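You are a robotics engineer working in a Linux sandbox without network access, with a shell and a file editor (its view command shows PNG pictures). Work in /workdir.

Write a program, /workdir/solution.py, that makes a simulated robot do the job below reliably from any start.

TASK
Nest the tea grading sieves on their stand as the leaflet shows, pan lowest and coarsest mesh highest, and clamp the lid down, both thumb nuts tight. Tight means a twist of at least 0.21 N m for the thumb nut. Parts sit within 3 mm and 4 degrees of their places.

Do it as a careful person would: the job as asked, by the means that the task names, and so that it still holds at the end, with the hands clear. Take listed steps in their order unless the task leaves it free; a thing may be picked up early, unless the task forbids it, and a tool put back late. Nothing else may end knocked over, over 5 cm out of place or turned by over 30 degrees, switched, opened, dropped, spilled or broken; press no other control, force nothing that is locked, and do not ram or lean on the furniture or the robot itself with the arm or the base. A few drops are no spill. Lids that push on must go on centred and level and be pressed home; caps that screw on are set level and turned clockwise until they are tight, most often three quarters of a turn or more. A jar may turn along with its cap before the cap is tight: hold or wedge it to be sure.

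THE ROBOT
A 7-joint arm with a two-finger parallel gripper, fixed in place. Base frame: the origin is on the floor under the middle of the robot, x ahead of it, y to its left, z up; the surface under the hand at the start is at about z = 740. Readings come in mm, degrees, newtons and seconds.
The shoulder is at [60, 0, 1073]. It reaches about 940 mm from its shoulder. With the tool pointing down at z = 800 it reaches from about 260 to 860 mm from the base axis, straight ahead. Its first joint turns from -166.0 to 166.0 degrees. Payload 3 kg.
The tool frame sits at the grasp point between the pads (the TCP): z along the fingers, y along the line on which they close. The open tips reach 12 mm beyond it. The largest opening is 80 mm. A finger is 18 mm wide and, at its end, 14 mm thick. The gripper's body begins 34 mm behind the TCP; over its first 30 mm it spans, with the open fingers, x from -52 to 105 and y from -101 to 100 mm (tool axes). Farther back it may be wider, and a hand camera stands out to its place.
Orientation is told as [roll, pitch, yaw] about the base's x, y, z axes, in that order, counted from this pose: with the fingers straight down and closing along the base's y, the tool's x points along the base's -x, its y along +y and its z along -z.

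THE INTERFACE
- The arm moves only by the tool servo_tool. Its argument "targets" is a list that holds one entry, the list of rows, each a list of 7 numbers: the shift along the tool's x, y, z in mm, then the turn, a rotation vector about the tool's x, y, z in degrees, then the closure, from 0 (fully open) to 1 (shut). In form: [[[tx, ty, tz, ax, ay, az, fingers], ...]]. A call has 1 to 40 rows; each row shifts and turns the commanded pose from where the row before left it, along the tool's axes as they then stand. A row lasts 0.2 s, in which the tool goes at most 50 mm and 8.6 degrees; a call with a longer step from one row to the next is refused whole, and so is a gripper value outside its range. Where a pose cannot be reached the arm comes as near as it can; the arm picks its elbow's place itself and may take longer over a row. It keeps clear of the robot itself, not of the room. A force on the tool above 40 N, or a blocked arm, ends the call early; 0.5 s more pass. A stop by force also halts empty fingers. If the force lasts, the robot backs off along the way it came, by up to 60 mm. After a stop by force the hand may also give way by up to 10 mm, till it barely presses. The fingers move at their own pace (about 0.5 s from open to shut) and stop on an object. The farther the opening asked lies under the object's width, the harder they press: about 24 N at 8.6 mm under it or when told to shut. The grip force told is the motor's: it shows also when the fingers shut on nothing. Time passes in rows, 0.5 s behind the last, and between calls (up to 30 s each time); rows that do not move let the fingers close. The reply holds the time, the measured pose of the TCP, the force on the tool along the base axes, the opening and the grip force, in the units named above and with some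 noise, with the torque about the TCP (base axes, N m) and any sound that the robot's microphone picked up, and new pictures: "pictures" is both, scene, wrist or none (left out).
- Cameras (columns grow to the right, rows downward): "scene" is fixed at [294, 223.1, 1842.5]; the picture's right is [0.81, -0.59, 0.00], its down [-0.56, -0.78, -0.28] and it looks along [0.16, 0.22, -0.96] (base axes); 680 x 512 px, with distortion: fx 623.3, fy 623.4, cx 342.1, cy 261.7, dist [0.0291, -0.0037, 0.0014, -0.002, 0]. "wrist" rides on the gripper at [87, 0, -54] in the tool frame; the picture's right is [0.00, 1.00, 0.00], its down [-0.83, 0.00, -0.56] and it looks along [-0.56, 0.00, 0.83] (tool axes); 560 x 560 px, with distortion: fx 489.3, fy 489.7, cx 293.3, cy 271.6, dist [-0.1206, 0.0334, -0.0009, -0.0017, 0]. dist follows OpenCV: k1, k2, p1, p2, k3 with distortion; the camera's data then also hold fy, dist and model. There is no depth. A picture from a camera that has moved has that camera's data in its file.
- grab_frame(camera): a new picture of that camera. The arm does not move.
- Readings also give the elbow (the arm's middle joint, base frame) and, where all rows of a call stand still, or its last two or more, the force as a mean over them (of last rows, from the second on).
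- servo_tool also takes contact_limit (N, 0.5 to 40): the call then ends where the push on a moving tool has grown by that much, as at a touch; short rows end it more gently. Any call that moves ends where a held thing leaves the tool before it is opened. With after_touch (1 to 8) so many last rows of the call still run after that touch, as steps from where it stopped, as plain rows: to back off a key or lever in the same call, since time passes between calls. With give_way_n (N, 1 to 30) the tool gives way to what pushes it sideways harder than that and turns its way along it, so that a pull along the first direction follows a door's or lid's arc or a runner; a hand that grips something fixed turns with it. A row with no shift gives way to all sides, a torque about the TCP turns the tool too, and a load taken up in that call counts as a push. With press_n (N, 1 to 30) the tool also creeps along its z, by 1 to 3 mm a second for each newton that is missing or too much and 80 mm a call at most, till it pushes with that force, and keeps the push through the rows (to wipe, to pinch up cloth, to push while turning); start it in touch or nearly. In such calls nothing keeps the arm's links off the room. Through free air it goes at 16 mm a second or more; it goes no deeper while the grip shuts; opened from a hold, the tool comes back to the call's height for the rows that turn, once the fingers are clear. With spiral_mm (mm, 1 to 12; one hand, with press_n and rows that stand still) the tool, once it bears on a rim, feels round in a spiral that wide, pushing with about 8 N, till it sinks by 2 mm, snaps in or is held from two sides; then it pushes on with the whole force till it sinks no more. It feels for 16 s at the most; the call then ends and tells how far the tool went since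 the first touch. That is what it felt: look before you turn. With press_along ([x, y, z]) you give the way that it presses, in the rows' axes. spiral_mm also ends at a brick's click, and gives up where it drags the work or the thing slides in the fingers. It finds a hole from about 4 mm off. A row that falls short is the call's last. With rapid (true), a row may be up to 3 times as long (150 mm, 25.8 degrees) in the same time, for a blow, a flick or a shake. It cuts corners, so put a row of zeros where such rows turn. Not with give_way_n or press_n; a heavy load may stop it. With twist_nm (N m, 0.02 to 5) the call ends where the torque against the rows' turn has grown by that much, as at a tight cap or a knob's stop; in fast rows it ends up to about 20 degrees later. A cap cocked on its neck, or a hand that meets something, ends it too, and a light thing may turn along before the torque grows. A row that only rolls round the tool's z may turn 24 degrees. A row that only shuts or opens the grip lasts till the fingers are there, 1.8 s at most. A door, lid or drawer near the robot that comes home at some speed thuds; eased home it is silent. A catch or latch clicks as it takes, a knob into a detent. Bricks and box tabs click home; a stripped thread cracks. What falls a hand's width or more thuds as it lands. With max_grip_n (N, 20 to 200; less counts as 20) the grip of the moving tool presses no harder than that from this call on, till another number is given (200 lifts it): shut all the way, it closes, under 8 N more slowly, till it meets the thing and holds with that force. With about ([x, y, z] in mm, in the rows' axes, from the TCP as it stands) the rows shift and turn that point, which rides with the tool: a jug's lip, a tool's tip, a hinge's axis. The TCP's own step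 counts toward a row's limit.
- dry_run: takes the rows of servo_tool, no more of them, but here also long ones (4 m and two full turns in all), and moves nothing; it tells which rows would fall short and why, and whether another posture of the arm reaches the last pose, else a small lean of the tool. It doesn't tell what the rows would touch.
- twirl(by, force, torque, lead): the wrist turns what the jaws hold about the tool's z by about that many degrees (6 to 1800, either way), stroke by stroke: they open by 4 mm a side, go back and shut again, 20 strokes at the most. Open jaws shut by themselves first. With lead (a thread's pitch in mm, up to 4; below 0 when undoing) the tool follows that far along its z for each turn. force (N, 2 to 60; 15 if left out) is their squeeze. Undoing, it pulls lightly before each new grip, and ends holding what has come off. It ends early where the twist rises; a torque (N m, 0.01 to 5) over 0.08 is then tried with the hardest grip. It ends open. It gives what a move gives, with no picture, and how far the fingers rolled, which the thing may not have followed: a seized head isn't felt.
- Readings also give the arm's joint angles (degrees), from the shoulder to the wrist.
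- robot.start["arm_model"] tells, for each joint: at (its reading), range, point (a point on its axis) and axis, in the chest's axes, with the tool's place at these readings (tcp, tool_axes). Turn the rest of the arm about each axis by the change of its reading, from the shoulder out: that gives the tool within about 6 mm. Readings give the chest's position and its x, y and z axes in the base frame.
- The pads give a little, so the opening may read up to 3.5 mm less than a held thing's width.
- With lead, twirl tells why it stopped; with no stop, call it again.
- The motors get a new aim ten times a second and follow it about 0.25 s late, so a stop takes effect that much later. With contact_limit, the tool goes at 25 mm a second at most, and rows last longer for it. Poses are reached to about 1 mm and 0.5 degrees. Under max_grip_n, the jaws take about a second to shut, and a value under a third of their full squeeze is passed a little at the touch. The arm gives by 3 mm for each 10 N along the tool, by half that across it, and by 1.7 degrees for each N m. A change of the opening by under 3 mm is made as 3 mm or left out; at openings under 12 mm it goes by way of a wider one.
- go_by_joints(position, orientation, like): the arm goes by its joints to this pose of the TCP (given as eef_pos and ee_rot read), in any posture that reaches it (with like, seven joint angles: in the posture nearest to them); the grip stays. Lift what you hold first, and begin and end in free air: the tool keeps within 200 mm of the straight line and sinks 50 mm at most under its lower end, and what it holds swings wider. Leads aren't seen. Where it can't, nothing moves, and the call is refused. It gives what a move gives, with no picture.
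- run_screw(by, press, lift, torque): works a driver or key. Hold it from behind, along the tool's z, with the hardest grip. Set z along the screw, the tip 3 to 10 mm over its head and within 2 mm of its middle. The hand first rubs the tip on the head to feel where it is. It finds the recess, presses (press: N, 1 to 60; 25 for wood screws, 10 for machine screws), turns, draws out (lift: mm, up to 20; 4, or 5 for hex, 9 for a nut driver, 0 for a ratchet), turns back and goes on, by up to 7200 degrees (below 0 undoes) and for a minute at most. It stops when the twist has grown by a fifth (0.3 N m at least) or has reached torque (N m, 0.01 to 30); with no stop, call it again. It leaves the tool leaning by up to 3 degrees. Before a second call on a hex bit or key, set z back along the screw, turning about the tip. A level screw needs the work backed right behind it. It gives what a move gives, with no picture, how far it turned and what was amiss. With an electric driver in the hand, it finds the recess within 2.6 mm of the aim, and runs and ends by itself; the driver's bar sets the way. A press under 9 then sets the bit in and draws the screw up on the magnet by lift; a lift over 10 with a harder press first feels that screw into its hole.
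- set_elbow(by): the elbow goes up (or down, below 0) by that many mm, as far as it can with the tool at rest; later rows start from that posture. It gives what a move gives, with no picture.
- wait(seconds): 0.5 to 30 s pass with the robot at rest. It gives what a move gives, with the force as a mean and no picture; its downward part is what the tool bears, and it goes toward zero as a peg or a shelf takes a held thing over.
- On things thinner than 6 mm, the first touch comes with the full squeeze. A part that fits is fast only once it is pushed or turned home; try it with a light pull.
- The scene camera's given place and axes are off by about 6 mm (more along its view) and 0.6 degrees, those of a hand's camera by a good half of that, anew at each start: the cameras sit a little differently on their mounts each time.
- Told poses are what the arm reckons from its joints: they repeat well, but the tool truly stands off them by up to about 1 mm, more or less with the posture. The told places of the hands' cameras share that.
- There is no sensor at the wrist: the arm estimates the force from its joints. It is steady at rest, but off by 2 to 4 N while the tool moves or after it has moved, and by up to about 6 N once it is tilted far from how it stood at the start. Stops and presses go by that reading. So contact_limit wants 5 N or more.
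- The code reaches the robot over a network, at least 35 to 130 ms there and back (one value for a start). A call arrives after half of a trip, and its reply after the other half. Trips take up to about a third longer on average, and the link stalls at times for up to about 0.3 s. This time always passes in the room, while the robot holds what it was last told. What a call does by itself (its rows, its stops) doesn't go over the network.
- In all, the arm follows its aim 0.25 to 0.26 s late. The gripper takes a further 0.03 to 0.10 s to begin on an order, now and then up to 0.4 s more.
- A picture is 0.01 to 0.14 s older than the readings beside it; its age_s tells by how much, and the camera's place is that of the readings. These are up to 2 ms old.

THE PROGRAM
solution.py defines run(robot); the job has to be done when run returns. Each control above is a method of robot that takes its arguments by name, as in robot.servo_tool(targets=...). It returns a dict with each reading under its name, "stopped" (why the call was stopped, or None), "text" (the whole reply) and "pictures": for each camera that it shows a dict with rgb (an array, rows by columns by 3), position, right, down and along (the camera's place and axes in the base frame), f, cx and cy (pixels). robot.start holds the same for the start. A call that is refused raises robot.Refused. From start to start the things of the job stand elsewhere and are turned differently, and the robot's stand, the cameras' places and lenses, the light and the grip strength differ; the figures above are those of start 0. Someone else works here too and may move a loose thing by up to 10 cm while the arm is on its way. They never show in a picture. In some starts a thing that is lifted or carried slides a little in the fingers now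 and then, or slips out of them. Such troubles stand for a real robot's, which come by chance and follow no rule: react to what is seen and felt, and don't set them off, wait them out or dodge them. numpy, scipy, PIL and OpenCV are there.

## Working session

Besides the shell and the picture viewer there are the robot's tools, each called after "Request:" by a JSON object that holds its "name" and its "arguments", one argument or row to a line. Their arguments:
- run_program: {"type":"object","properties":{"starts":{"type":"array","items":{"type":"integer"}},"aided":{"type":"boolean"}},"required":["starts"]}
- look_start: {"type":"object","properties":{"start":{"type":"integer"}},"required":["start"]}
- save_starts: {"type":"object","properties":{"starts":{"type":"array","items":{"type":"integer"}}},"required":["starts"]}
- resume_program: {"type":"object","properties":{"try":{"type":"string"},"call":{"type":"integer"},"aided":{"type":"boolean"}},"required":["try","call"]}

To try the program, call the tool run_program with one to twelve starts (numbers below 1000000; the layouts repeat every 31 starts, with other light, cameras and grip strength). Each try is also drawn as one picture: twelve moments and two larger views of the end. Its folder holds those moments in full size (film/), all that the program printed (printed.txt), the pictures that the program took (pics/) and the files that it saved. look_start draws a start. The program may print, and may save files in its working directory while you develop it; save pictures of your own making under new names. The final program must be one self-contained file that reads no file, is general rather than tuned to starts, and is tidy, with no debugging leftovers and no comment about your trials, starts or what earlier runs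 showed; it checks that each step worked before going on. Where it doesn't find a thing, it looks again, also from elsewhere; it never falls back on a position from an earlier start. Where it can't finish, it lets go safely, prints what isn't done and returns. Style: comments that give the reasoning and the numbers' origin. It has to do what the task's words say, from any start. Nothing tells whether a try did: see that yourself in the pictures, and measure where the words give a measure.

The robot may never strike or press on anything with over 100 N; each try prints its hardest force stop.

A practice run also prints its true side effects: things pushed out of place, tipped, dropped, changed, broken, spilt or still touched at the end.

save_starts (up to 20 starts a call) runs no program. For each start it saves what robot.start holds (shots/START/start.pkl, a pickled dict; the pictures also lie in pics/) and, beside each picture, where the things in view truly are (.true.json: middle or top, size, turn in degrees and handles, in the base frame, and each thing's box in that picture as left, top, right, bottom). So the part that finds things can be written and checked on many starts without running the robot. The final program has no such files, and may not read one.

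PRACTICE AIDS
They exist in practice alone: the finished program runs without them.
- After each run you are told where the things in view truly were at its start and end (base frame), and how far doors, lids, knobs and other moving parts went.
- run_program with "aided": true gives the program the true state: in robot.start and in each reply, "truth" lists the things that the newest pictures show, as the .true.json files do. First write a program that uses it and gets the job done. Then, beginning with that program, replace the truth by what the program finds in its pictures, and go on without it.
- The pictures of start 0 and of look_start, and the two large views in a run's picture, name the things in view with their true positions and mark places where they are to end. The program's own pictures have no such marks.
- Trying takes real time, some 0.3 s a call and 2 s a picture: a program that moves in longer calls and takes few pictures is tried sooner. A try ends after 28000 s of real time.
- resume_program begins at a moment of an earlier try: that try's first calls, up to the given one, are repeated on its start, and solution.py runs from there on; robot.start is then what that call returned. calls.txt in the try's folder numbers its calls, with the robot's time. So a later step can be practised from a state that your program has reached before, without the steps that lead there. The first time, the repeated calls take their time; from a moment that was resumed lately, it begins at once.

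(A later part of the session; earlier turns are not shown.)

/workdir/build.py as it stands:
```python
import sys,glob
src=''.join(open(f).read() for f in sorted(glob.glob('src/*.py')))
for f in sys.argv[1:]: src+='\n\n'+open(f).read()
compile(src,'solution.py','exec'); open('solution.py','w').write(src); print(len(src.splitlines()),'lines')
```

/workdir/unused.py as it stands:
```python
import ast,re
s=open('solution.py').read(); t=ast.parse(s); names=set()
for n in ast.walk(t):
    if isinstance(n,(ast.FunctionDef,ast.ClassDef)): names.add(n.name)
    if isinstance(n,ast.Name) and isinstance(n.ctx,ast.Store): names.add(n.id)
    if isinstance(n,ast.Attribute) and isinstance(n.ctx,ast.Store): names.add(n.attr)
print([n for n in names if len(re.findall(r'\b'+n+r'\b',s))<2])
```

```bash
cd /workdir && cat src/g_job.py
```

```text
# ----------------------------------------------------------------------------------------------
# The job
# ----------------------------------------------------------------------------------------------
# What the opening reads with each kind in the jaws. The pads give by up to 3.5 mm; a fallen bar or nut may be held
# by its faces.
HELD_WIDTH = {"pan": (1.0, 7.0), "sieve": (1.0, 7.0), "lid": (37.0, 45.0), "bar": (7.0, 31.0), "nut": (7.0, 35.0)}
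# How far each kind goes down over the rim or the studs below it. A nut slips on this far before its thread takes.
ENTRY = {"pan": SEAT_TOP - PLATE_HEIGHT, "sieve": SKIRT, "lid": SKIRT, "bar": STUD_TOP - POST_SHOULDER, "nut": 13.5}
HOVER = 16.0            # room under a carried part, which may slide down by half of that on the way
MIDDLE_ROLL = -45.0     # the middle of the last joint's range


class Job:
    def __init__(self, robot):
        self.robot = robot
        self.arm = Arm(robot)
        self.room = Room(self.arm.kin)
        self.eyes = Eyes(robot, self.arm, self.room)
        self.load = self.grip = None    # the part in the hand, and how it is held
        self.nuts = {}                  # the nuts that are on their studs, by side

    # ---- getting about -----------------------------------------------------------------------
    def rise(self):
        if self.arm.aim.p[2] < HIGH - 3.0:
            self.arm.move(*self.room.column(self.arm.aim)[1:])

    def travel(self, goal):
        self.rise()
        self.arm.jump(goal)

    def rolled(self, point, roll):
        """The upright tool at this point with the last joint at this angle."""
        return tool_down(point, self.arm.kin.azimuth(np.asarray(point, float)) - roll)

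    def look_at(self, point, roll, z=HIGH):
        """Bring a point into the middle of the hand's picture; the camera looks past the tool's axis."""
        pose = self.rolled(point, roll)
        self.travel(self.room.above(pose.shifted(pose.R[:, 0] * 0.25 * (z - point[2])), z))
        return self.eyes.look()

    # ---- finding things ----------------------------------------------------------------------
    def search(self):
        """Yields pictures of the table: the scene camera's with the arm turned to either side, then the hand's."""
        kin, view = self.arm.kin, View(self.robot.start["pictures"]["scene"])
        along = view.pose.R[:, 2]
        middle = crossing(view.pose.p, view.pose.p + along, TABLE) if self.room.stand is None else self.room.stand.p
        work = WORK_AREA[np.linalg.norm(WORK_AREA - middle, axis=1) < 520.0]

        def beside(swing, distance, z):
            # The arm stays out of the room behind the robot, which no camera shows.
            return at_height(kin.shoulder + distance * heading(np.clip(kin.azimuth(middle) + swing, -95, 95)), z)

        def hidden(pose):
            view.open[:] = 1
            view.hide(arm_spheres(kin, kin.inverse(pose)))
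            away = abs(kin.azimuth(pose.p) - kin.azimuth(self.arm.pose.p))
            return np.isnan(view.read(view.open, view.project(work))).mean() + 1e-4 * away

        parkings = [min((self.rolled(beside(side * swing, 380.0, HIGH + 60.0), 0.0) for swing in (60, 80, 100)),
                        key=hidden) for side in (-1, 1)]
        for pose in sorted(parkings, key=hidden):
            self.travel(pose)
            yield self.eyes.look_down()
        # The hand's picture takes in about 400 mm of the table, so these overlap.
        for swing in (0, 25, -25, 50, -50, 75, -75):
            yield self.look_at(beside(swing, 760.0, TABLE), 0.0)
            yield self.look_at(beside(swing, 440.0, TABLE), 90.0 if swing > 0 else -90.0)

    def survey(self):
        """Find the stand, measure it from six sides, and note what lies about."""
        self.room.stand = next((pose for pose in map(self.eyes.spot_stand, self.search()) if pose), None)
        if self.room.stand is None:
            raise Trouble("the stand was not found")
        views = []
        for roll, back in ((90, 110), (90, 0), (0, 0), (-90, 0), (-180, 0), (0, 130)):
            pose = self.rolled(self.room.stand.p, roll)
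            self.travel(self.room.above(pose.shifted(pose.R[:, 0] * back), HIGH + 20.0))
            views.append(self.eyes.look())
        self.eyes.calibrate(views)
        self.eyes.take_stock(self.eyes.scene)
        for view in views:
            self.eyes.observe(view)

    def confirm(self, guess, name):
        """Look at a believed part from up to three sides. Returns the part of this name if it is there."""
        for roll in (90.0, -90.0, 0.0):
            # From 250 mm the whole bar is in the picture.
            view = self.look_at(guess.pose.p, roll, max(HIGH, guess.pose.p[2] + 250.0))
            if guess.raised and self.eyes.seek(guess, view):
                return guess
            for part in self.eyes.observe(view):
                if part.name == name and gap(part.pose.p, guess.pose.p) < 60.0:
                    return part
            if guess not in self.room.parts:
                return None
        self.room.parts.remove(guess)
        return None

    def find(self, name):
        pictures = self.search()
        for _ in range(40):
            guess = self.eyes.guess(name)
            if guess is not None:
                part = self.confirm(guess, name)
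                if part is not None:
                    return part
                continue
            view = next(pictures, None)
            if view is None:
                break
            self.eyes.take_stock(view)
        raise Trouble(f"the {name} was not found")

    # ---- handling ----------------------------------------------------------------------------
    def grips(self, part, to_fit):
        if part.kind == "bar":
            return self.room.bar_grips(part, to_fit)
        if part.kind == "lid":
            return self.room.round_grips(part, LID_HEIGHT - 2.0, LID_OPENING, MIDDLE_ROLL)
        if part.kind == "nut" and part.fallen:
            return self.room.righting_grips(part)
        if part.kind == "nut":
            return self.room.round_grips(part, NUT_HEIGHT - 1.0, NUT_OPENING, MIDDLE_ROLL)
        return self.room.ring_grips(part)

    def holds(self, part):
        self.arm.jaws(0.0)
        least, most = HELD_WIDTH[part.kind]
        return least < self.arm.width < most

    def approach(self, part, grips):
        """Bring the open hand over the best grip. Returns it, or None if the part lies otherwise than it seemed."""
        arm, room = self.arm, self.room
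        # The boxes and balls are a few mm larger than what they stand for, so at a pinch they may overlap.
        grip = room.best(grips, room.cloud(part), needed=-4.0)
        if grip is None:
            raise Trouble(f"there is no room to grip the {part.name}")
        planned, way = part.pose, room.column(grip.pose)
        self.travel(way[-1])
        arm.jaws(grip.opening)
        # It may be moved while the hand is on its way, so it is looked at again from 140 and from 40 mm.
        for leg in (way[:2:-1], way[2:0:-1]):
            change = part.pose @ planned.inverse()
            arm.move(*[change @ pose for pose in leg], wary=grip.room < TIGHT)
            view = self.eyes.look()
            self.eyes.cover_posts(view)
            if part.shown(view) > 0.35 and not self.eyes.follow(part, view):
                raise Trouble(f"the {part.name} has moved")
            if gap(part.pose.p, planned.p) > 7.0 or part.pose.angle_to(planned) > 20.0:
                return None
        grip.pose = part.pose @ planned.inverse() @ grip.pose
        return grip

    def pick(self, part, to_fit=True):
        """Take a part that has just been found, and lift it clear of its neighbours."""
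        arm, room = self.arm, self.room
        grip = self.approach(part, self.grips(part, to_fit)) or self.approach(part, self.grips(part, to_fit))
        if grip is None:
            raise Trouble(f"the {part.name} has moved")
        goal, tight = grip.pose, grip.room < TIGHT
        arm.move(goal.shifted(UP * 30.0), wary=tight)
        arm.settle(goal.shifted(UP * 24.0))
        if arm.feel(-UP * 24.0) and arm.pose.p[2] > goal.p[2] + 3.0:
            raise Trouble(f"the fingers met something beside the {part.name}")
        if not self.holds(part):
            arm.jaws(grip.opening)
            raise Trouble(f"the {part.name} is not in the jaws")
        grip.held = grip.held.shifted([0.0, 0.0, arm.pose.p[2] - goal.p[2]])
        if part.kind in ("pan", "sieve"):
            grip.opening = RING_OPENING    # it may have been drawn in with a wider one
        self.load, self.grip = part, grip
        arm.move(*room.column(goal)[1:4] if tight else [room.above(goal, goal.p[2] + 44.0)], speed=60.0, wary=tight)
        grip.held = self.eyes.in_hand(part, grip.held)

    def hover(self, foot, height, roll=None):
        """The best way to hold the load at this height over a foot, or None."""
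        room, part, grip = self.room, self.load, self.grip
        roll = room.kin.roll(self.arm.aim) if roll is None else roll
        placings = room.placings(part, grip.held, foot.shifted(UP * height), roll, grip.opening)
        return room.best(placings, room.cloud(part))

    def bring(self, foot, height, roll=None):
        """Carry the load to this height over a foot. Returns the pose that it will have on that foot."""
        arm, room, part, grip = self.arm, self.room, self.load, self.grip
        hover = self.hover(foot, height, roll)
        if hover is None:
            raise Trouble(f"there is no room to put the {part.name} down")
        arm.move(*room.carry(arm.aim, hover.pose, part, grip.held, arm.width)[1:])
        return upright(foot.p, (hover.pose @ grip.held).yaw)

    def insert(self, foot, roll=None):
        """Let the load down onto its foot by touch. Where it stands on a rim or a stud, it feels its way in."""
        arm, grip, drop = self.arm, self.grip, ENTRY[self.load.kind] + HOVER
        place = self.bring(foot, drop, roll)
        for _ in range(3):
            grip.held = self.eyes.in_hand(self.load, grip.held)
            goal = place @ grip.held.inverse()
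            arm.settle(goal.shifted(UP * drop))
            arm.feel(-UP * (drop + 4.0), arm.PUSH if self.load.kind == "nut" else arm.TOUCH)
            if arm.pose.p[2] > goal.p[2] + 3.0:
                arm.ease_in()
            if arm.pose.p[2] < goal.p[2] + 3.0:
                return self.release()
            arm.move(arm.aim.at(goal.p[2] + drop), speed=40.0)
        raise Trouble(f"the {self.load.name} does not go home")

    def release(self):
        self.load.pose = self.arm.pose @ self.grip.held
        self.load = None
        self.arm.jaws(self.grip.opening)

    def let_down(self):
        """Lower the load until it stands on whatever is under it, and let go."""
        for _ in range(4):
            room = (self.arm.aim @ self.grip.held).p[2] - TABLE + 1.0
            if room < 1.0 or self.arm.feel(-UP * room):
                break
        self.release()

    def set_aside(self):
        """Put the load on a bare spot of the table, well away from the stand, and as upright as the hand allows.

        The hand turns a fallen nut by up to 75 degrees. From upside down that tips it onto its rim, which
        takes 68; from there a second turn stands it on its foot.
        """
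        part, grip = self.load, self.grip
        if part.kind == "nut" and part.fallen:
            # From here on `held` stands for the spot of the table under the turned nut, or under the hand where
            # that hangs lower. The hand's boxes are 3 mm larger than the hand.
            tool = Pose([0, 0, 0], TOOL_DOWN @ turn([0, 1, 0], np.clip(lean_for(grip.held), *LEANS)))
            lowest = min(Part(part.kind, tool @ grip.held).lowest, tool.apply(HAND_CORNERS)[:, 2].min() + 3.0)
            grip.held = tool.inverse() @ upright(UP * lowest)
        for foot in itertools.islice(self.eyes.bare_spots(part, self.arm.aim @ grip.held), 30):
            if self.hover(foot, HOVER + 8.0):
                self.bring(foot, HOVER + 8.0)
                on_edge = part.kind == "bar" and self.arm.width < 22.0
                self.let_down()
                if on_edge:
                    # It stays so from 70 degrees of roll on. A finger tips it over by its upper 8 mm.
                    self.arm.move(self.arm.aim.at(TABLE + BAR_WIDTH + 4.0))
                    self.arm.feel(self.arm.aim.R[:, 1] * 36.0)
                return
        raise Trouble(f"there is no bare spot for the {part.name}")

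    def seated(self, part, foot):
        """Whether a part is within the task's 3 mm and 4 degrees of its foot."""
        return np.linalg.norm(part.pose.p - foot.p) < 3.0 and part.pose.tilt < 4.0 and not part.fallen

    # ---- the steps ---------------------------------------------------------------------------
    def clear_bar(self):
        """The bar may lie so near the stand that the hand could not get at it beside the finished stack."""
        bar = self.find("bar")
        if gap(bar.pose.p, self.room.stand.p) < 250.0:
            self.pick(bar, to_fit=False)
            self.set_aside()

    def assemble(self, name, foot, roll=None):
        """Put a part on its foot and see that it sits there. Returns the part."""
        part = self.find(name)
        if not self.seated(part, foot):
            self.pick(part)
            if self.grip.makeshift or part.kind == "nut" and abs(lean_for(self.grip.held)) > 6.0:
                raise Trouble(f"the {name} has to be laid down for a better grip")
            self.insert(foot, roll)
            self.arm.move(self.arm.aim.shifted(UP * (70.0 if part.kind == "nut" else 130.0)))
            there = self.eyes.locate(part, self.eyes.look(), LOOSE, [(0, 0, 0), (0, 0, 6)])
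            if not (there and self.seated(part, foot)):
                raise Trouble(f"the {name} is not seated")
        part.placed = True
        return part

    def stack(self, level):
        self.assemble(STACK[level], self.room.seat(level))

    def fit_bar(self):
        self.assemble("bar", self.room.stand.shifted(UP * POST_SHOULDER))

    def fit_nut(self, side):
        self.nuts[side] = self.assemble("nut", self.room.stud(side).shifted(-UP * ENTRY["nut"]), MIDDLE_ROLL)

    def tighten(self, side):
        """Run a nut down its stud until it stands on the bar and takes the full torque."""
        arm, nut = self.arm, self.nuts[side]
        home, first = TABLE + POST_SHOULDER + BAR_HEIGHT, nut.pose.p

        def around(lift=0.0):
            # The jaws drag the loose stand towards their middle, so that keeps halfway to where the nut first stood.
            # The tips stay 4 mm over the nut's foot, and so clear of the bar.
            z = max(nut.pose.p[2], home) + NUT_HEIGHT - 1.0 + lift
            return self.rolled(at_height((first + nut.pose.p) / 2, z), MIDDLE_ROLL)

        def height():
            if not self.eyes.locate(nut, self.eyes.look(), ON_STUD, grid([0], [0], [0, -3])):
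                raise Trouble("a nut is not on its stud")
            return nut.pose.p[2] - home

        self.travel(self.room.above(around(), HIGH))
        arm.jaws(NUT_OPENING)
        arm.move(around(30.0))
        if arm.feel(-UP * 30.0):
            raise Trouble("the fingers met something beside a nut")
        before, spare = height(), 0.0
        for _ in range(20):
            # Heights are good to 0.6 mm. The last of the way goes in single strokes, because fingers that slide
            # round a tight nut shake the stand.
            angle = float(np.clip(360.0 * (before - 0.6) / THREAD_PITCH, 100.0, 720.0))
            arm.settle(around())
            tight = arm.twirl(angle, NUT_OPENING)
            after = height()
            spare += angle * (before < 0.6)
            # 500 degrees are more than the thread had left: the nut has then stood the full grip's sliding torque.
            if after < 2.0 and (tight or spare >= 500.0):
                return
            if tight and after > before - 0.5:
                # It binds above the bar, so it is eased back by half a turn.
                arm.twirl(-180.0, NUT_OPENING)
                after = height()
            before = after
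        raise Trouble("a nut does not come tight")

    def shift_lid(self, lid, by):
        """Take the upper 9 mm of its knob, which juts out on both sides of the bar. Returns whether there is room."""
        arm, room = self.arm, self.room
        poses = [tool_down(lid.pose.p + UP * (LID_HEIGHT + 3.0), room.stand.yaw + 90.0 * side) for side in (-1, 1)]
        grip = room.best([Grip(pose, None, LID_OPENING, room.strain(pose)) for pose in poses], room.cloud(lid))
        if grip is None:
            return False
        self.travel(room.above(grip.pose, HIGH))
        arm.jaws(LID_OPENING)
        arm.settle(grip.pose.shifted(UP * 40.0))
        if arm.feel(-UP * 40.0):
            raise Trouble("the fingers met something beside the lid's knob")
        try:
            if self.holds(lid):
                arm.settle(grip.pose.shifted(by))
        finally:
            arm.jaws(LID_OPENING)    # rising with the knob would lift the whole stand
        return True

    def centre_lid(self):
        """The strokes rock the light stand, and the lid wanders in its play. Where it has gone far, it is put back."""
        lid = next(part for part in self.room.parts if part.kind == "lid" and part.placed)
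        for shifts_left in (2, 1, 0):
            back = self.eyes.lid_offset(lid, self.nuts.values(), self.look_at(lid.pose.p, 0.0))
            # The offset is measured to about 0.4 mm, so 1.8 keeps well inside the task's 3 mm.
            if np.linalg.norm(back) < 1.8 or not shifts_left or not self.shift_lid(lid, back):
                break
        if np.linalg.norm(back) >= 3.0:
            raise Trouble("the lid is off centre")

    # ---- troubles ----------------------------------------------------------------------------
    def empty_hand(self):
        """Set down what the hand still holds. What has slipped out is sought where it will have come down."""
        part = self.load
        if part is not None and self.holds(part):
            try:
                self.set_aside()
            except Trouble:
                if self.holds(part):
                    self.let_down()
        if self.load is not None:
            self.release()
            floor = self.room.floor(part.kind, part.pose.p + UP, part.pose.p)
            part.pose = upright(at_height(part.pose.p, floor), part.pose.yaw)

    def persist(self, step, *arguments):
        """Do a step; after a trouble, clear the hand, check the stand and begin the step anew."""
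        for attempt in range(15):
            try:
                if attempt and self.eyes.calibrated:
                    self.empty_hand()
                    self.eyes.follow_stand(self.look_at(self.room.stand.p + UP * 100.0, 0.0))
                return step(*arguments)
            except (Trouble, self.robot.Refused) as trouble:
                print(f"Trouble: {trouble}")
        return False

    def plan(self):
        """The leaflet's steps, each with its words."""
        sides = ((-1, "right"), (1, "left"))
        return ([("find the stand", self.survey), ("lay the bar ready", self.clear_bar)]
                + [(f"nest the {name}", self.stack, level) for level, name in enumerate(STACK)]
                + [("put the bar on", self.fit_bar)]
                + [(f"put the {word} nut on", self.fit_nut, side) for side, word in sides]
                + [(f"tighten the {word} nut", self.tighten, side) for side, word in sides]
                + [("check that the lid is centred", self.centre_lid)])

    def withdraw(self):
        try:
            self.empty_hand()
            self.rise()
        except (Trouble, self.robot.Refused) as trouble:
            print(f"The hand could not withdraw: {trouble}")


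def run(robot):
    job = Job(robot)
    left = job.plan()
    while left and job.persist(*left[0][1:]) is not False:
        left.pop(0)
    job.withdraw()
    if left:
        print("Not done: " + ", ".join(step[0] for step in left))
    else:
        print("The sieves are nested, the lid is clamped and both nuts are tight.")
```

```bash
cd /workdir && python build.py && awk 'length>120' solution.py | wc -l && python unused.py; cp -r src src_042; cat drop.py; cat res.py; cat t_last.py; ls runs | tail -30
```

```text
1838 lines
0
['__matmul__']
import random
RNG=random.Random(); DROPPED={}
OLD=[0]; LATE={'pan':110,'sieve':110,'lid':100,'bar':90,'nut':110}
_bring=Job.bring
def bring(s,foot,height,roll=None):
    arm,room,part,grip=s.arm,s.room,s.load,s.grip
    to_stand=gap(foot.p,room.stand.p)<110; key=(part.name,len(s.nuts))
    if to_stand and key not in DROPPED:
        DROPPED[key]=1
        if RNG.random()<CHANCE[part.kind]:
            hover=s.hover(foot,height,roll)
            if hover is not None:
                way=steps(room.carry(arm.aim,hover.pose,part,grip.held,arm.width),22.0,8.0); k=RNG.randrange(1,len(way)+1) if OLD[0] else RNG.choice([i+1 for i,p in enumerate(way) if gap((p@grip.held).p,foot.p)<LATE[part.kind]])
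                arm.move(*way[:k]); at=room.stand.local((arm.pose@grip.held).p)
                arm.closure=1-(arm.width+10)/80; arm.send((way[k:]+[way[-1]]*3)[:3]); arm.jaws(0.0)
                raise Trouble(f'TEST DROP {k}/{len(way)} at {at.round()}')
    return _bring(s,foot,height,roll)
Job.bring=bring
CHANCE={'pan':.3,'sieve':.2,'lid':.4,'bar':.7,'nut':.4}
_run=run
def run(robot):
    seed=int(abs(robot.start['pictures']['scene']['position'][0])*1000); RNG.seed(seed); OLD[0]=min(abs(seed-x) for x in [580100, 239800, 395000])<3
    if not OLD[0]: CHANCE.update(pan=.4,sieve=.15,lid=.4,bar=.8,nut=.5)
    _run(robot)

import pickle
def resume(robot,d,pic,layout,first):
    """Rebuild the job as it was at a logged picture, and go on from a step."""
    st=pickle.load(open(f'/workdir/shots/{layout}/start.pkl','rb')); L=json.load(open(f'/workdir/runs/{d}/log.json')); e=L[pic]
    class R:
        start=dict(robot.start,arm_model=st['arm_model'],pictures=st['pictures']); Refused=robot.Refused
        def __getattr__(s,n): return getattr(robot,n)
    job=Job(R()); E=job.eyes; job.arm.closure=1-job.arm.width/80 if robot.start['finger_force']<5 else 1.0
    E.mount=np.array(e['mount']); E.table=np.array(e['table']); E.calibrated=True; job.room.stand=upright(e['stand'][:3],e['stand'][3])
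    for n,placed,p,Rm in e['parts']:
        q=Part(n.split()[-1],Pose(p,Rm)); q.name=n; q.placed=placed; job.room.parts.append(q)
        if n=='nut' and placed: job.nuts[int(np.sign(job.room.stand.local(q.pose.p)[1]))]=q
    import sys; sys.path.insert(0,'/workdir'); import data
    s=[x for x in data.load_run(f'/workdir/runs/{d}')[:pic] if x['camera']=='scene'][0]
    E.scene=v=View(data.picture(s)); v.hide(arm_spheres(job.arm.kin,s['q'])); v.classify(table_colour(v))
    seen=E.spot_stand(v); E.scene_shift=job.room.stand.p-seen.p; v.pose=v.told.shifted(E.scene_shift); job.room.leaflet=detect_leaflet(v,job.room.stand)
    left=job.plan(); left=left[[s[0] for s in left].index(first):]
    return job,left
def go(job,left,n=99):
    left=left[:n]
    while left and job.persist(*left[0][1:]) is not False: left.pop(0)
    job.withdraw(); print('left',[s[0] for s in left])
from off import *
ims=[]
for a in sys.argv[1:]:
    d=glob.glob(f'runs/{a}*')[0]; L=load_run(d)
    t0=[float(l.split()[0]) for l in open(d+'/detail.txt') if 'TEST DROP' in l][-1]
    k=[i for i,e in enumerate(L) if e['time']>t0 and e['camera']=='wrist']
    def size(i):
        l=[t for t in L[i]['truth'] if tname(t)==L[i]['part'] and t['foot_top_z'][0]<900]
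        return min([np.linalg.norm(view(L[i]).project(np.array(t['centre']))-[280,220]) for t in l],default=999)
    i=min(k[:12],key=size); e=L[i]; S=upright(e['stand'][:3],e['stand'][3])
    print(a,i,[(S.local(t['centre']).round(),t['tilt']) for t in e['truth'] if tname(t)==e['part']])
    ims.append(cv2.resize(picture(e)['rgb'][...,::-1],(400,400),interpolation=cv2.INTER_AREA))
while len(ims)%4: ims.append(ims[0]*0)
cv2.imwrite('v/last.png',np.vstack([np.hstack(ims[i:i+4]) for i in range(0,len(ims),4)]))
038_start219
038_start220
038_start221
038_start222
038_start223
039_start222
040_start132
040_start133
040_start134
040_start135
040_start136
040_start137
040_start138
040_start139
040_start140
040_start141
040_start142
040_start143
041_start134
041_start135
041_start136
041_start144
041_start145
041_start146
041_start147
041_start148
041_start149
041_start150
041_start151
041_start152
```

Request:
{"name": "run_program", "arguments": {
  "starts": [224,225,226,227,228,229,230,231,232,233,234,235]
}}

```text
start 224: the program ran to its end; ended at 893 s after 376 calls; force stops 0; side effects: none; picture: runs/042_start224/film.png
truly, at the start (base frame, mm): sieve stand middle [571.0, -360.0, 849.0], turned -146.0 degrees; brass pan middle [214.0, -662.0, 756.0], turned -73.0 degrees; blue sieve middle [735.0, -238.0, 756.0], turned -141.0 degrees; green sieve middle [243.0, -434.0, 756.0], turned -75.0 degrees; yellow sieve middle [880.0, -122.0, 756.0], turned 34.0 degrees; orange sieve middle [443.0, -514.0, 756.0], turned -148.0 degrees; red sieve middle [588.0, -109.0, 756.0], turned -149.0 degrees; sieve lid middle [684.0, 77.0, 753.0], turned 138.0 degrees; clamp bar middle [458.0, -229.0, 758.0], turned -115.0 degrees; thumb nut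 middle [387.0, -361.0, 748.0], turned 168.0 degrees; thumb nut middle [301.0, -580.0, 748.0], turned -34.0 degrees; bar rest middle [458.0, -229.0, 746.0], turned -115.0 degrees
truly, at the end (base frame, mm): sieve stand middle [571.0, -360.0, 849.0], turned -146.0 degrees; brass pan middle [571.0, -361.0, 772.0], turned -43.0 degrees; blue sieve middle [572.0, -361.0, 796.0], turned -156.0 degrees; green sieve middle [572.0, -361.0, 820.0], turned -55.0 degrees; yellow sieve middle [572.0, -360.0, 844.0], turned -6.0 degrees; orange sieve middle [571.0, -360.0, 868.0], turned -143.0 degrees; red sieve middle [571.0, -360.0, 892.0], turned 176.0 degrees; sieve lid middle [571.0, -360.0, 913.0], turned 98.0 degrees; clamp bar middle [571.0, -360.0, 933.0], turned -146.0 degrees; thumb nut middle [504.0, -405.0, 946.0], turned 156.0 degrees; thumb nut middle [637.0, -315.0, 946.0], turned -9.0 degrees; bar rest middle [458.0, -229.0, 746.0], turned -115.0 degrees; leaflet middle [682.0, -573.0, 873.0], turned -138.0 degrees
The sieves are nested, the lid is clamped and both nuts are tight.

start 225: the program ran to its end; ended at 882 s after 379 calls; force stops 0; side effects: none; picture: runs/042_start225/film.png
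truly, at the start (base frame, mm): sieve stand middle [576.0, 459.0, 849.0], turned -45.0 degrees; brass pan middle [711.0, 100.0, 756.0], turned 111.0 degrees; blue sieve middle [494.0, 648.0, 756.0], turned -48.0 degrees; green sieve middle [676.0, 277.0, 756.0], turned -46.0 degrees; yellow sieve middle [301.0, 687.0, 756.0], turned 161.0 degrees; orange sieve middle [774.0, 397.0, 756.0], turned -37.0 degrees; red sieve middle [381.0, 561.0, 756.0], turned -48.0 degrees; sieve lid middle [206.0, 496.0, 753.0], turned -150.0 degrees; clamp bar middle [486.0, 336.0, 758.0], turned -57.0 degrees; thumb nut middle [528.0, 193.0, 748.0], turned -14.0 degrees; thumb nut middle [838.0, 199.0, 748.0], turned -76.0 degrees; bar rest middle [486.0, 336.0, 746.0], turned -57.0 degrees
truly, at the end (base frame, mm): sieve stand middle [576.0, 459.0, 849.0], turned -45.0 degrees; brass pan middle [577.0, 459.0, 772.0], turned 147.0 degrees; blue sieve middle [576.0, 459.0, 796.0], turned -62.0 degrees; green sieve middle [576.0, 459.0, 820.0], turned -31.0 degrees; yellow sieve middle [576.0, 459.0, 844.0], turned 132.0 degrees; orange sieve middle [576.0, 460.0, 868.0], turned -26.0 degrees; red sieve middle [576.0, 460.0, 892.0], turned -67.0 degrees; sieve lid middle [576.0, 459.0, 913.0], turned -179.0 degrees; clamp bar middle [576.0, 459.0, 933.0], turned -45.0 degrees; thumb nut middle [633.0, 403.0, 946.0], turned -15.0 degrees; thumb nut middle [519.0, 515.0, 946.0], turned -59.0 degrees; bar rest middle [486.0, 336.0, 746.0], turned -57.0 degrees; leaflet middle [807.0, 654.0, 873.0], turned -53.0 degrees
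Trouble: the nut has to be laid down for a better grip
The sieves are nested, the lid is clamped and both nuts are tight.

start 226: the program ran to its end; ended at 970 s after 422 calls; force stops 0; side effects: none; picture: runs/042_start226/film.png
truly, at the start (base frame, mm): sieve stand middle [660.0, 113.0, 849.0], turned -90.0 degrees; brass pan middle [701.0, -236.0, 756.0], turned -90.0 degrees; blue sieve middle [698.0, 290.0, 756.0], turned -90.0 degrees; green sieve middle [497.0, -97.0, 756.0], turned -64.0 degrees; yellow sieve middle [789.0, 448.0, 756.0], turned -136.0 degrees; orange sieve middle [699.0, -81.0, 756.0], turned -85.0 degrees; red sieve middle [572.0, 315.0, 756.0], turned -94.0 degrees; sieve lid middle [436.0, 393.0, 753.0], turned 176.0 degrees; clamp bar middle [528.0, 103.0, 758.0], turned -101.0 degrees; thumb nut middle [575.0, -258.0, 748.0], turned 31.0 degrees; thumb nut middle [769.0, -352.0, 748.0], turned -101.0 degrees; bar rest middle [528.0, 103.0, 746.0], turned -101.0 degrees
truly, at the end (base frame, mm): sieve stand middle [659.0, 113.0, 849.0], turned -90.0 degrees; brass pan middle [660.0, 113.0, 772.0], turned -59.0 degrees; blue sieve middle [660.0, 113.0, 796.0], turned -100.0 degrees; green sieve middle [660.0, 113.0, 820.0], turned -44.0 degrees; yellow sieve middle [659.0, 113.0, 844.0], turned -160.0 degrees; orange sieve middle [660.0, 113.0, 868.0], turned -70.0 degrees; red sieve middle [660.0, 113.0, 892.0], turned -114.0 degrees; sieve lid middle [660.0, 113.0, 913.0], turned 141.0 degrees; clamp bar middle [660.0, 114.0, 933.0], turned -90.0 degrees; thumb nut middle [659.0, 33.0, 946.0], turned 53.0 degrees; thumb nut middle [659.0, 193.0, 946.0], turned -62.0 degrees; bar rest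 middle [528.0, 103.0, 746.0], turned -101.0 degrees; leaflet middle [870.0, -38.0, 873.0], turned -90.0 degrees
Trouble: stopped in row 6: the held thing left the tool; the commanded pose is now the measured one
Trouble: the nut has to be laid down for a better grip
The sieves are nested, the lid is clamped and both nuts are tight.

start 227: the program ran to its end; ended at 850 s after 358 calls; force stops 0; side effects: none; picture: runs/042_start227/film.png
truly, at the start (base frame, mm): sieve stand middle [560.0, 492.0, 849.0], turned -44.0 degrees; brass pan middle [638.0, 18.0, 756.0], turned -144.0 degrees; blue sieve middle [325.0, 327.0, 756.0], turned 40.0 degrees; green sieve middle [511.0, 201.0, 756.0], turned 42.0 degrees; yellow sieve middle [427.0, 642.0, 756.0], turned -110.0 degrees; orange sieve middle [720.0, 404.0, 756.0], turned -47.0 degrees; red sieve middle [328.0, 524.0, 756.0], turned -31.0 degrees; sieve lid middle [179.0, 593.0, 753.0], turned 143.0 degrees; clamp bar middle [457.0, 385.0, 758.0], turned -31.0 degrees; thumb nut middle [605.0, 319.0, 748.0], turned -145.0 degrees; thumb nut middle [777.0, 162.0, 748.0], turned 142.0 degrees; bar rest middle [457.0, 385.0, 746.0], turned -31.0 degrees
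truly, at the end (base frame, mm): sieve stand middle [560.0, 492.0, 849.0], turned -44.0 degrees; brass pan middle [560.0, 492.0, 772.0], turned -99.0 degrees; blue sieve middle [559.0, 493.0, 796.0], turned 35.0 degrees; green sieve middle [560.0, 493.0, 820.0], turned 62.0 degrees; yellow sieve middle [560.0, 493.0, 844.0], turned -124.0 degrees; orange sieve middle [560.0, 494.0, 868.0], turned -36.0 degrees; red sieve middle [561.0, 493.0, 892.0], turned -51.0 degrees; sieve lid middle [561.0, 493.0, 913.0], turned 109.0 degrees; clamp bar middle [559.0, 492.0, 933.0], turned -44.0 degrees; thumb nut middle [617.0, 436.0, 946.0], turned -150.0 degrees; thumb nut middle [502.0, 548.0, 946.0], turned 166.0 degrees; bar rest middle [457.0, 385.0, 746.0], turned -31.0 degrees; leaflet middle [708.0, 652.0, 873.0], turned -45.0 degrees
The sieves are nested, the lid is clamped and both nuts are tight.

start 228: the program ran to its end; ended at 903 s after 411 calls; force stops 0; side effects: none; picture: runs/042_start228/film.png
truly, at the start (base frame, mm): sieve stand middle [621.0, -140.0, 849.0], turned -80.0 degrees; brass pan middle [704.0, -510.0, 756.0], turned -98.0 degrees; blue sieve middle [639.0, 75.0, 756.0], turned 179.0 degrees; green sieve middle [364.0, -440.0, 756.0], turned 113.0 degrees; yellow sieve middle [835.0, 161.0, 756.0], turned -144.0 degrees; orange sieve middle [600.0, -347.0, 756.0], turned -78.0 degrees; red sieve middle [436.0, 38.0, 756.0], turned -3.0 degrees; sieve lid middle [514.0, 230.0, 753.0], turned -124.0 degrees; clamp bar middle [482.0, -171.0, 758.0], turned -87.0 degrees; thumb nut middle [386.0, -111.0, 748.0], turned 80.0 degrees; thumb nut middle [568.0, -490.0, 748.0], turned 49.0 degrees
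truly, at the end (base frame, mm): sieve stand middle [621.0, -140.0, 849.0], turned -80.0 degrees; brass pan middle [621.0, -141.0, 772.0], turned -68.0 degrees; blue sieve middle [622.0, -141.0, 796.0], turned 174.0 degrees; green sieve middle [623.0, -141.0, 820.0], turned 173.0 degrees; yellow sieve middle [622.0, -141.0, 844.0], turned -149.0 degrees; orange sieve middle [622.0, -140.0, 868.0], turned -57.0 degrees; red sieve middle [622.0, -141.0, 892.0], turned -24.0 degrees; sieve lid middle [622.0, -141.0, 913.0], turned -165.0 degrees; clamp bar middle [622.0, -141.0, 933.0], turned -80.0 degrees; thumb nut middle [635.0, -219.0, 946.0], turned 64.0 degrees; thumb nut middle [607.0, -62.0, 946.0], turned 72.0 degrees; bar rest middle [482.0, -171.0, 746.0], turned -87.0 degrees; leaflet middle [874.0, -176.0, 873.0], turned -76.0 degrees
Trouble: the orange sieve has moved
The sieves are nested, the lid is clamped and both nuts are tight.

start 229: the program ran to its end; ended at 961 s after 436 calls; force stops 0; side effects: none; picture: runs/042_start229/film.png
truly, at the start (base frame, mm): sieve stand middle [678.0, 361.0, 849.0], turned 150.0 degrees; brass pan middle [946.0, 82.0, 756.0], turned 80.0 degrees; blue sieve middle [507.0, 494.0, 756.0], turned -82.0 degrees; green sieve middle [744.0, 95.0, 756.0], turned -132.0 degrees; yellow sieve middle [525.0, 711.0, 756.0], turned -144.0 degrees; orange sieve middle [842.0, 201.0, 756.0], turned -69.0 degrees; red sieve middle [345.0, 213.0, 756.0], turned 171.0 degrees; sieve lid middle [276.0, 521.0, 753.0], turned 119.0 degrees; clamp bar middle [618.0, 212.0, 758.0], turned -38.0 degrees; thumb nut middle [525.0, 93.0, 748.0], turned 15.0 degrees; thumb nut middle [662.0, 18.0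, 748.0], turned -37.0 degrees
truly, at the end (base frame, mm): sieve stand middle [678.0, 361.0, 849.0], turned 151.0 degrees; brass pan middle [679.0, 361.0, 772.0], turned 116.0 degrees; blue sieve middle [678.0, 362.0, 796.0], turned -90.0 degrees; green sieve middle [678.0, 361.0, 820.0], turned -93.0 degrees; yellow sieve middle [678.0, 361.0, 844.0], turned -142.0 degrees; orange sieve middle [678.0, 362.0, 868.0], turned -48.0 degrees; red sieve middle [678.0, 361.0, 892.0], turned 162.0 degrees; sieve lid middle [678.0, 361.0, 913.0], turned 85.0 degrees; clamp bar middle [678.0, 361.0, 933.0], turned 151.0 degrees; thumb nut middle [748.0, 322.0, 946.0], turned 19.0 degrees; thumb nut middle [608.0, 400.0, 946.0], turned 3.0 degrees; leaflet middle [817.0, 516.0, 873.0], turned -45.0 degrees; bar rest middle [618.0, 212.0, 746.0], turned -38.0 degrees
Trouble: the yellow sieve has moved
Trouble: stopped in row 7: the held thing left the tool; the commanded pose is now the measured one
Trouble: stopped in row 11: the held thing left the tool; the commanded pose is now the measured one
The sieves are nested, the lid is clamped and both nuts are tight.

start 230: the program ran to its end; ended at 953 s after 413 calls; force stops 0; side effects: none; picture: runs/042_start230/film.png
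truly, at the start (base frame, mm): sieve stand middle [654.0, -103.0, 849.0], turned -102.0 degrees; brass pan middle [728.0, -460.0, 756.0], turned -78.0 degrees; blue sieve middle [690.0, 122.0, 756.0], turned 9.0 degrees; green sieve middle [560.0, -332.0, 756.0], turned -78.0 degrees; yellow sieve middle [832.0, 263.0, 756.0], turned -177.0 degrees; orange sieve middle [717.0, -311.0, 756.0], turned -86.0 degrees; red sieve middle [549.0, 139.0, 756.0], turned -103.0 degrees; sieve lid middle [399.0, 161.0, 753.0], turned 17.0 degrees; clamp bar middle [494.0, -116.0, 758.0], turned -108.0 degrees; thumb nut middle [384.0, -193.0, 748.0], turned -19.0 degrees; thumb nut middle [599.0, -583.0, 748.0], turned -20.0 degrees; bar rest middle [494.0, -116.0, 746.0], turned -108.0 degrees
truly, at the end (base frame, mm): sieve stand middle [654.0, -104.0, 849.0], turned -102.0 degrees; brass pan middle [654.0, -104.0, 772.0], turned -51.0 degrees; blue sieve middle [654.0, -103.0, 796.0], turned -14.0 degrees; green sieve middle [654.0, -103.0, 820.0], turned -56.0 degrees; yellow sieve middle [654.0, -103.0, 844.0], turned 155.0 degrees; orange sieve middle [655.0, -104.0, 868.0], turned -168.0 degrees; red sieve middle [655.0, -103.0, 892.0], turned -131.0 degrees; sieve lid middle [655.0, -103.0, 913.0], turned -20.0 degrees; clamp bar middle [654.0, -103.0, 933.0], turned -102.0 degrees; thumb nut middle [637.0, -182.0, 946.0], turned -5.0 degrees; thumb nut middle [671.0, -25.0, 946.0], turned -81.0 degrees; bar rest middle [494.0, -116.0, 746.0], turned -108.0 degrees; leaflet middle [903.0, -150.0, 873.0], turned -85.0 degrees
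Trouble: the nut sits askew in the hand
Trouble: the nut has to be laid down for a better grip
Trouble: stopped in row 15: the held thing left the tool; the commanded pose is now the measured one
The sieves are nested, the lid is clamped and both nuts are tight.

start 231: the program ran to its end; ended at 928 s after 371 calls; force stops 0; side effects: none; picture: runs/042_start231/film.png
truly, at the start (base frame, mm): sieve stand middle [683.0, 105.0, 849.0], turned -82.0 degrees; brass pan middle [736.0, -344.0, 756.0], turned 92.0 degrees; blue sieve middle [617.0, 307.0, 756.0], turned -90.0 degrees; green sieve middle [561.0, -89.0, 756.0], turned -82.0 degrees; yellow sieve middle [716.0, 454.0, 756.0], turned 87.0 degrees; orange sieve middle [693.0, -106.0, 756.0], turned -89.0 degrees; red sieve middle [407.0, 199.0, 756.0], turned 70.0 degrees; sieve lid middle [382.0, 384.0, 753.0], turned 16.0 degrees; clamp bar middle [555.0, 104.0, 758.0], turned -83.0 degrees; thumb nut middle [413.0, 93.0, 748.0], turned 90.0 degrees; thumb nut middle [646.0, -232.0, 748.0], turned 160.0 degrees; bar rest middle [555.0, 104.0, 746.0], turned -83.0 degrees; leaflet middle [918.0, -31.0, 873.0], turned -92.0 degrees
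truly, at the end (base frame, mm): sieve stand middle [683.0, 105.0, 849.0], turned -82.0 degrees; brass pan middle [683.0, 106.0, 772.0], turned 129.0 degrees; blue sieve middle [682.0, 106.0, 796.0], turned -105.0 degrees; green sieve middle [682.0, 106.0, 820.0], turned -66.0 degrees; yellow sieve middle [683.0, 105.0, 844.0], turned 59.0 degrees; orange sieve middle [684.0, 105.0, 868.0], turned -66.0 degrees; red sieve middle [684.0, 105.0, 892.0], turned 47.0 degrees; sieve lid middle [684.0, 105.0, 913.0], turned -26.0 degrees; clamp bar middle [683.0, 105.0, 933.0], turned -82.0 degrees; thumb nut middle [694.0, 25.0, 946.0], turned 58.0 degrees; thumb nut middle [672.0, 184.0, 946.0], turned -173.0 degrees; bar rest middle [555.0, 104.0, 746.0], turned -83.0 degrees; leaflet middle [918.0, -31.0, 873.0], turned -92.0 degrees
The sieves are nested, the lid is clamped and both nuts are tight.

start 232: the program ran to its end; ended at 986 s after 417 calls; force stops 0; side effects: none; picture: runs/042_start232/film.png
truly, at the start (base frame, mm): sieve stand middle [621.0, 156.0, 849.0], turned -91.0 degrees; brass pan middle [639.0, -228.0, 756.0], turned -112.0 degrees; blue sieve middle [648.0, 342.0, 756.0], turned -85.0 degrees; green sieve middle [347.0, 90.0, 756.0], turned 38.0 degrees; yellow sieve middle [693.0, 485.0, 756.0], turned 106.0 degrees; orange sieve middle [548.0, -88.0, 756.0], turned -90.0 degrees; red sieve middle [287.0, 250.0, 756.0], turned -10.0 degrees; sieve lid middle [473.0, 506.0, 753.0], turned -78.0 degrees; clamp bar middle [490.0, 212.0, 758.0], turned -101.0 degrees; thumb nut middle [415.0, -22.0, 748.0], turned -94.0 degrees; thumb nut middle [473.0, -229.0, 748.0], turned 111.0 degrees; bar rest middle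 [490.0, 212.0, 746.0], turned -101.0 degrees
truly, at the end (base frame, mm): sieve stand middle [620.0, 156.0, 849.0], turned -91.0 degrees; brass pan middle [622.0, 155.0, 772.0], turned -72.0 degrees; blue sieve middle [622.0, 155.0, 796.0], turned -99.0 degrees; green sieve middle [621.0, 155.0, 820.0], turned -83.0 degrees; yellow sieve middle [622.0, 156.0, 844.0], turned 76.0 degrees; orange sieve middle [622.0, 156.0, 868.0], turned -58.0 degrees; red sieve middle [620.0, 155.0, 892.0], turned -112.0 degrees; sieve lid middle [619.0, 156.0, 913.0], turned -115.0 degrees; clamp bar middle [620.0, 155.0, 933.0], turned -91.0 degrees; thumb nut middle [619.0, 76.0, 946.0], turned -97.0 degrees; thumb nut middle [622.0, 236.0, 946.0], turned 147.0 degrees; bar rest middle [490.0, 212.0, 746.0], turned -101.0 degrees; leaflet middle [877.0, 74.0, 873.0], turned -84.0 degrees
Trouble: stopped in row 4: the held thing left the tool; the commanded pose is now the measured one
The sieves are nested, the lid is clamped and both nuts are tight.

start 233: the program ran to its end; ended at 971 s after 405 calls; force stops 0; side effects: none; picture: runs/042_start233/film.png
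truly, at the start (base frame, mm): sieve stand middle [662.0, 383.0, 849.0], turned -47.0 degrees; brass pan middle [938.0, 147.0, 756.0], turned 76.0 degrees; blue sieve middle [513.0, 519.0, 756.0], turned -38.0 degrees; green sieve middle [770.0, 197.0, 756.0], turned -50.0 degrees; yellow sieve middle [502.0, 746.0, 756.0], turned -163.0 degrees; orange sieve middle [740.0, -59.0, 756.0], turned -62.0 degrees; red sieve middle [400.0, 317.0, 756.0], turned -99.0 degrees; sieve lid middle [324.0, 542.0, 753.0], turned 173.0 degrees; clamp bar middle [585.0, 303.0, 758.0], turned -45.0 degrees; thumb nut middle [795.0, 42.0, 748.0], turned 28.0 degrees; thumb nut middle [652.0, 131.0, 748.0], turned -162.0 degrees; bar rest middle [585.0, 303.0, 746.0], turned -45.0 degrees
truly, at the end (base frame, mm): sieve stand middle [662.0, 383.0, 849.0], turned -47.0 degrees; brass pan middle [662.0, 383.0, 772.0], turned 103.0 degrees; blue sieve middle [663.0, 383.0, 796.0], turned -56.0 degrees; green sieve middle [662.0, 383.0, 820.0], turned -33.0 degrees; yellow sieve middle [662.0, 382.0, 844.0], turned 169.0 degrees; orange sieve middle [661.0, 383.0, 868.0], turned -26.0 degrees; red sieve middle [661.0, 382.0, 892.0], turned -112.0 degrees; sieve lid middle [662.0, 383.0, 913.0], turned 140.0 degrees; clamp bar middle [663.0, 383.0, 933.0], turned -47.0 degrees; thumb nut middle [608.0, 441.0, 946.0], turned 50.0 degrees; thumb nut middle [716.0, 324.0, 946.0], turned -163.0 degrees; bar rest middle [585.0, 303.0, 746.0], turned -45.0 degrees; leaflet middle [850.0, 618.0, 873.0], turned -36.0 degrees
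Trouble: stopped in row 4: the held thing left the tool; the commanded pose is now the measured one
Trouble: stopped in row 7: the held thing left the tool; the commanded pose is now the measured one
The sieves are nested, the lid is clamped and both nuts are tight.

start 234: the program ran to its end; ended at 1036 s after 506 calls; force stops 0; side effects: none; picture: runs/042_start234/film.png
truly, at the start (base frame, mm): sieve stand middle [530.0, 460.0, 849.0], turned -45.0 degrees; brass pan middle [697.0, 43.0, 756.0], turned -125.0 degrees; blue sieve middle [415.0, 648.0, 756.0], turned 32.0 degrees; green sieve middle [587.0, 230.0, 756.0], turned -130.0 degrees; yellow sieve middle [298.0, 796.0, 756.0], turned 92.0 degrees; orange sieve middle [725.0, 350.0, 756.0], turned -12.0 degrees; red sieve middle [206.0, 484.0, 756.0], turned 143.0 degrees; sieve lid middle [152.0, 685.0, 753.0], turned -94.0 degrees; clamp bar middle [427.0, 332.0, 758.0], turned -60.0 degrees; thumb nut middle [686.0, 473.0, 748.0], turned -168.0 degrees; thumb nut middle [583.0, 104.0, 748.0], turned 47.0 degrees; bar rest middle [427.0, 332.0, 746.0], turned -60.0 degrees
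truly, at the end (base frame, mm): sieve stand middle [530.0, 460.0, 849.0], turned -45.0 degrees; brass pan middle [530.0, 461.0, 772.0], turned -79.0 degrees; blue sieve middle [531.0, 461.0, 796.0], turned 17.0 degrees; green sieve middle [531.0, 462.0, 820.0], turned -100.0 degrees; yellow sieve middle [532.0, 461.0, 844.0], turned 62.0 degrees; orange sieve middle [532.0, 460.0, 868.0], turned -42.0 degrees; red sieve middle [531.0, 460.0, 892.0], turned 114.0 degrees; sieve lid middle [531.0, 460.0, 913.0], turned -134.0 degrees; clamp bar middle [531.0, 460.0, 933.0], turned -45.0 degrees; thumb nut middle [664.0, 439.0, 756.0], turned 58.0 degrees; thumb nut middle [583.0, 104.0, 748.0], turned 47.0 degrees; leaflet middle [783.0, 585.0, 873.0], turned -41.0 degrees; bar rest middle [427.0, 332.0, 746.0], turned -60.0 degrees
Trouble: the green sieve has moved
Trouble: stopped in row 18: the held thing left the tool; the commanded pose is now the measured one
Trouble: the fingers met something beside the nut
Trouble: the fingers met something beside the nut
Trouble: the fingers met something beside the nut
Trouble: the fingers met something beside the nut
Trouble: the fingers met something beside the nut
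Trouble: the fingers met something beside the nut
Trouble: the fingers met something beside the nut
Trouble: the fingers met something beside the nut
Trouble: the fingers met something beside the nut
Trouble: the fingers met something beside the nut
Trouble: the fingers met something beside the nut
Trouble: the fingers met something beside the nut
Trouble: the fingers met something beside the nut
Trouble: the fingers met something beside the nut
Not done: put the right nut on, put the left nut on, tighten the right nut, tighten the left nut, check that the lid is centred

start 235: the program ran to its end; ended at 906 s after 375 calls; force stops 0; side effects: none; picture: runs/042_start235/film.png
truly, at the start (base frame, mm): sieve stand middle [607.0, 383.0, 849.0], turned -47.0 degrees; brass pan middle [894.0, 199.0, 756.0], turned -115.0 degrees; blue sieve middle [466.0, 506.0, 756.0], turned 125.0 degrees; green sieve middle [674.0, 144.0, 756.0], turned -138.0 degrees; yellow sieve middle [455.0, 716.0, 756.0], turned -39.0 degrees; orange sieve middle [777.0, 290.0, 756.0], turned -45.0 degrees; red sieve middle [335.0, 264.0, 756.0], turned 8.0 degrees; sieve lid middle [246.0, 567.0, 753.0], turned -150.0 degrees; clamp bar middle [448.0, 312.0, 758.0], turned -39.0 degrees; thumb nut middle [440.0, 110.0, 748.0], turned -42.0 degrees; thumb nut middle [776.0, 85.0, 748.0], turned -132.0 degrees; bar rest middle [448.0, 312.0, 746.0], turned -39.0 degrees
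truly, at the end (base frame, mm): sieve stand middle [607.0, 383.0, 849.0], turned -47.0 degrees; brass pan middle [607.0, 383.0, 772.0], turned -92.0 degrees; blue sieve middle [608.0, 383.0, 796.0], turned 110.0 degrees; green sieve middle [607.0, 383.0, 820.0], turned -113.0 degrees; yellow sieve middle [608.0, 384.0, 844.0], turned -65.0 degrees; orange sieve middle [607.0, 383.0, 868.0], turned -31.0 degrees; red sieve middle [607.0, 383.0, 892.0], turned 2.0 degrees; sieve lid middle [607.0, 383.0, 913.0], turned 173.0 degrees; clamp bar middle [607.0, 384.0, 933.0], turned -47.0 degrees; thumb nut middle [662.0, 324.0, 946.0], turned -42.0 degrees; thumb nut middle [552.0, 441.0, 946.0], turned -111.0 degrees; bar rest middle [448.0, 312.0, 746.0], turned -39.0 degrees; leaflet middle [747.0, 599.0, 873.0], turned -47.0 degrees
The sieves are nested, the lid is clamped and both nuts are tight.
```

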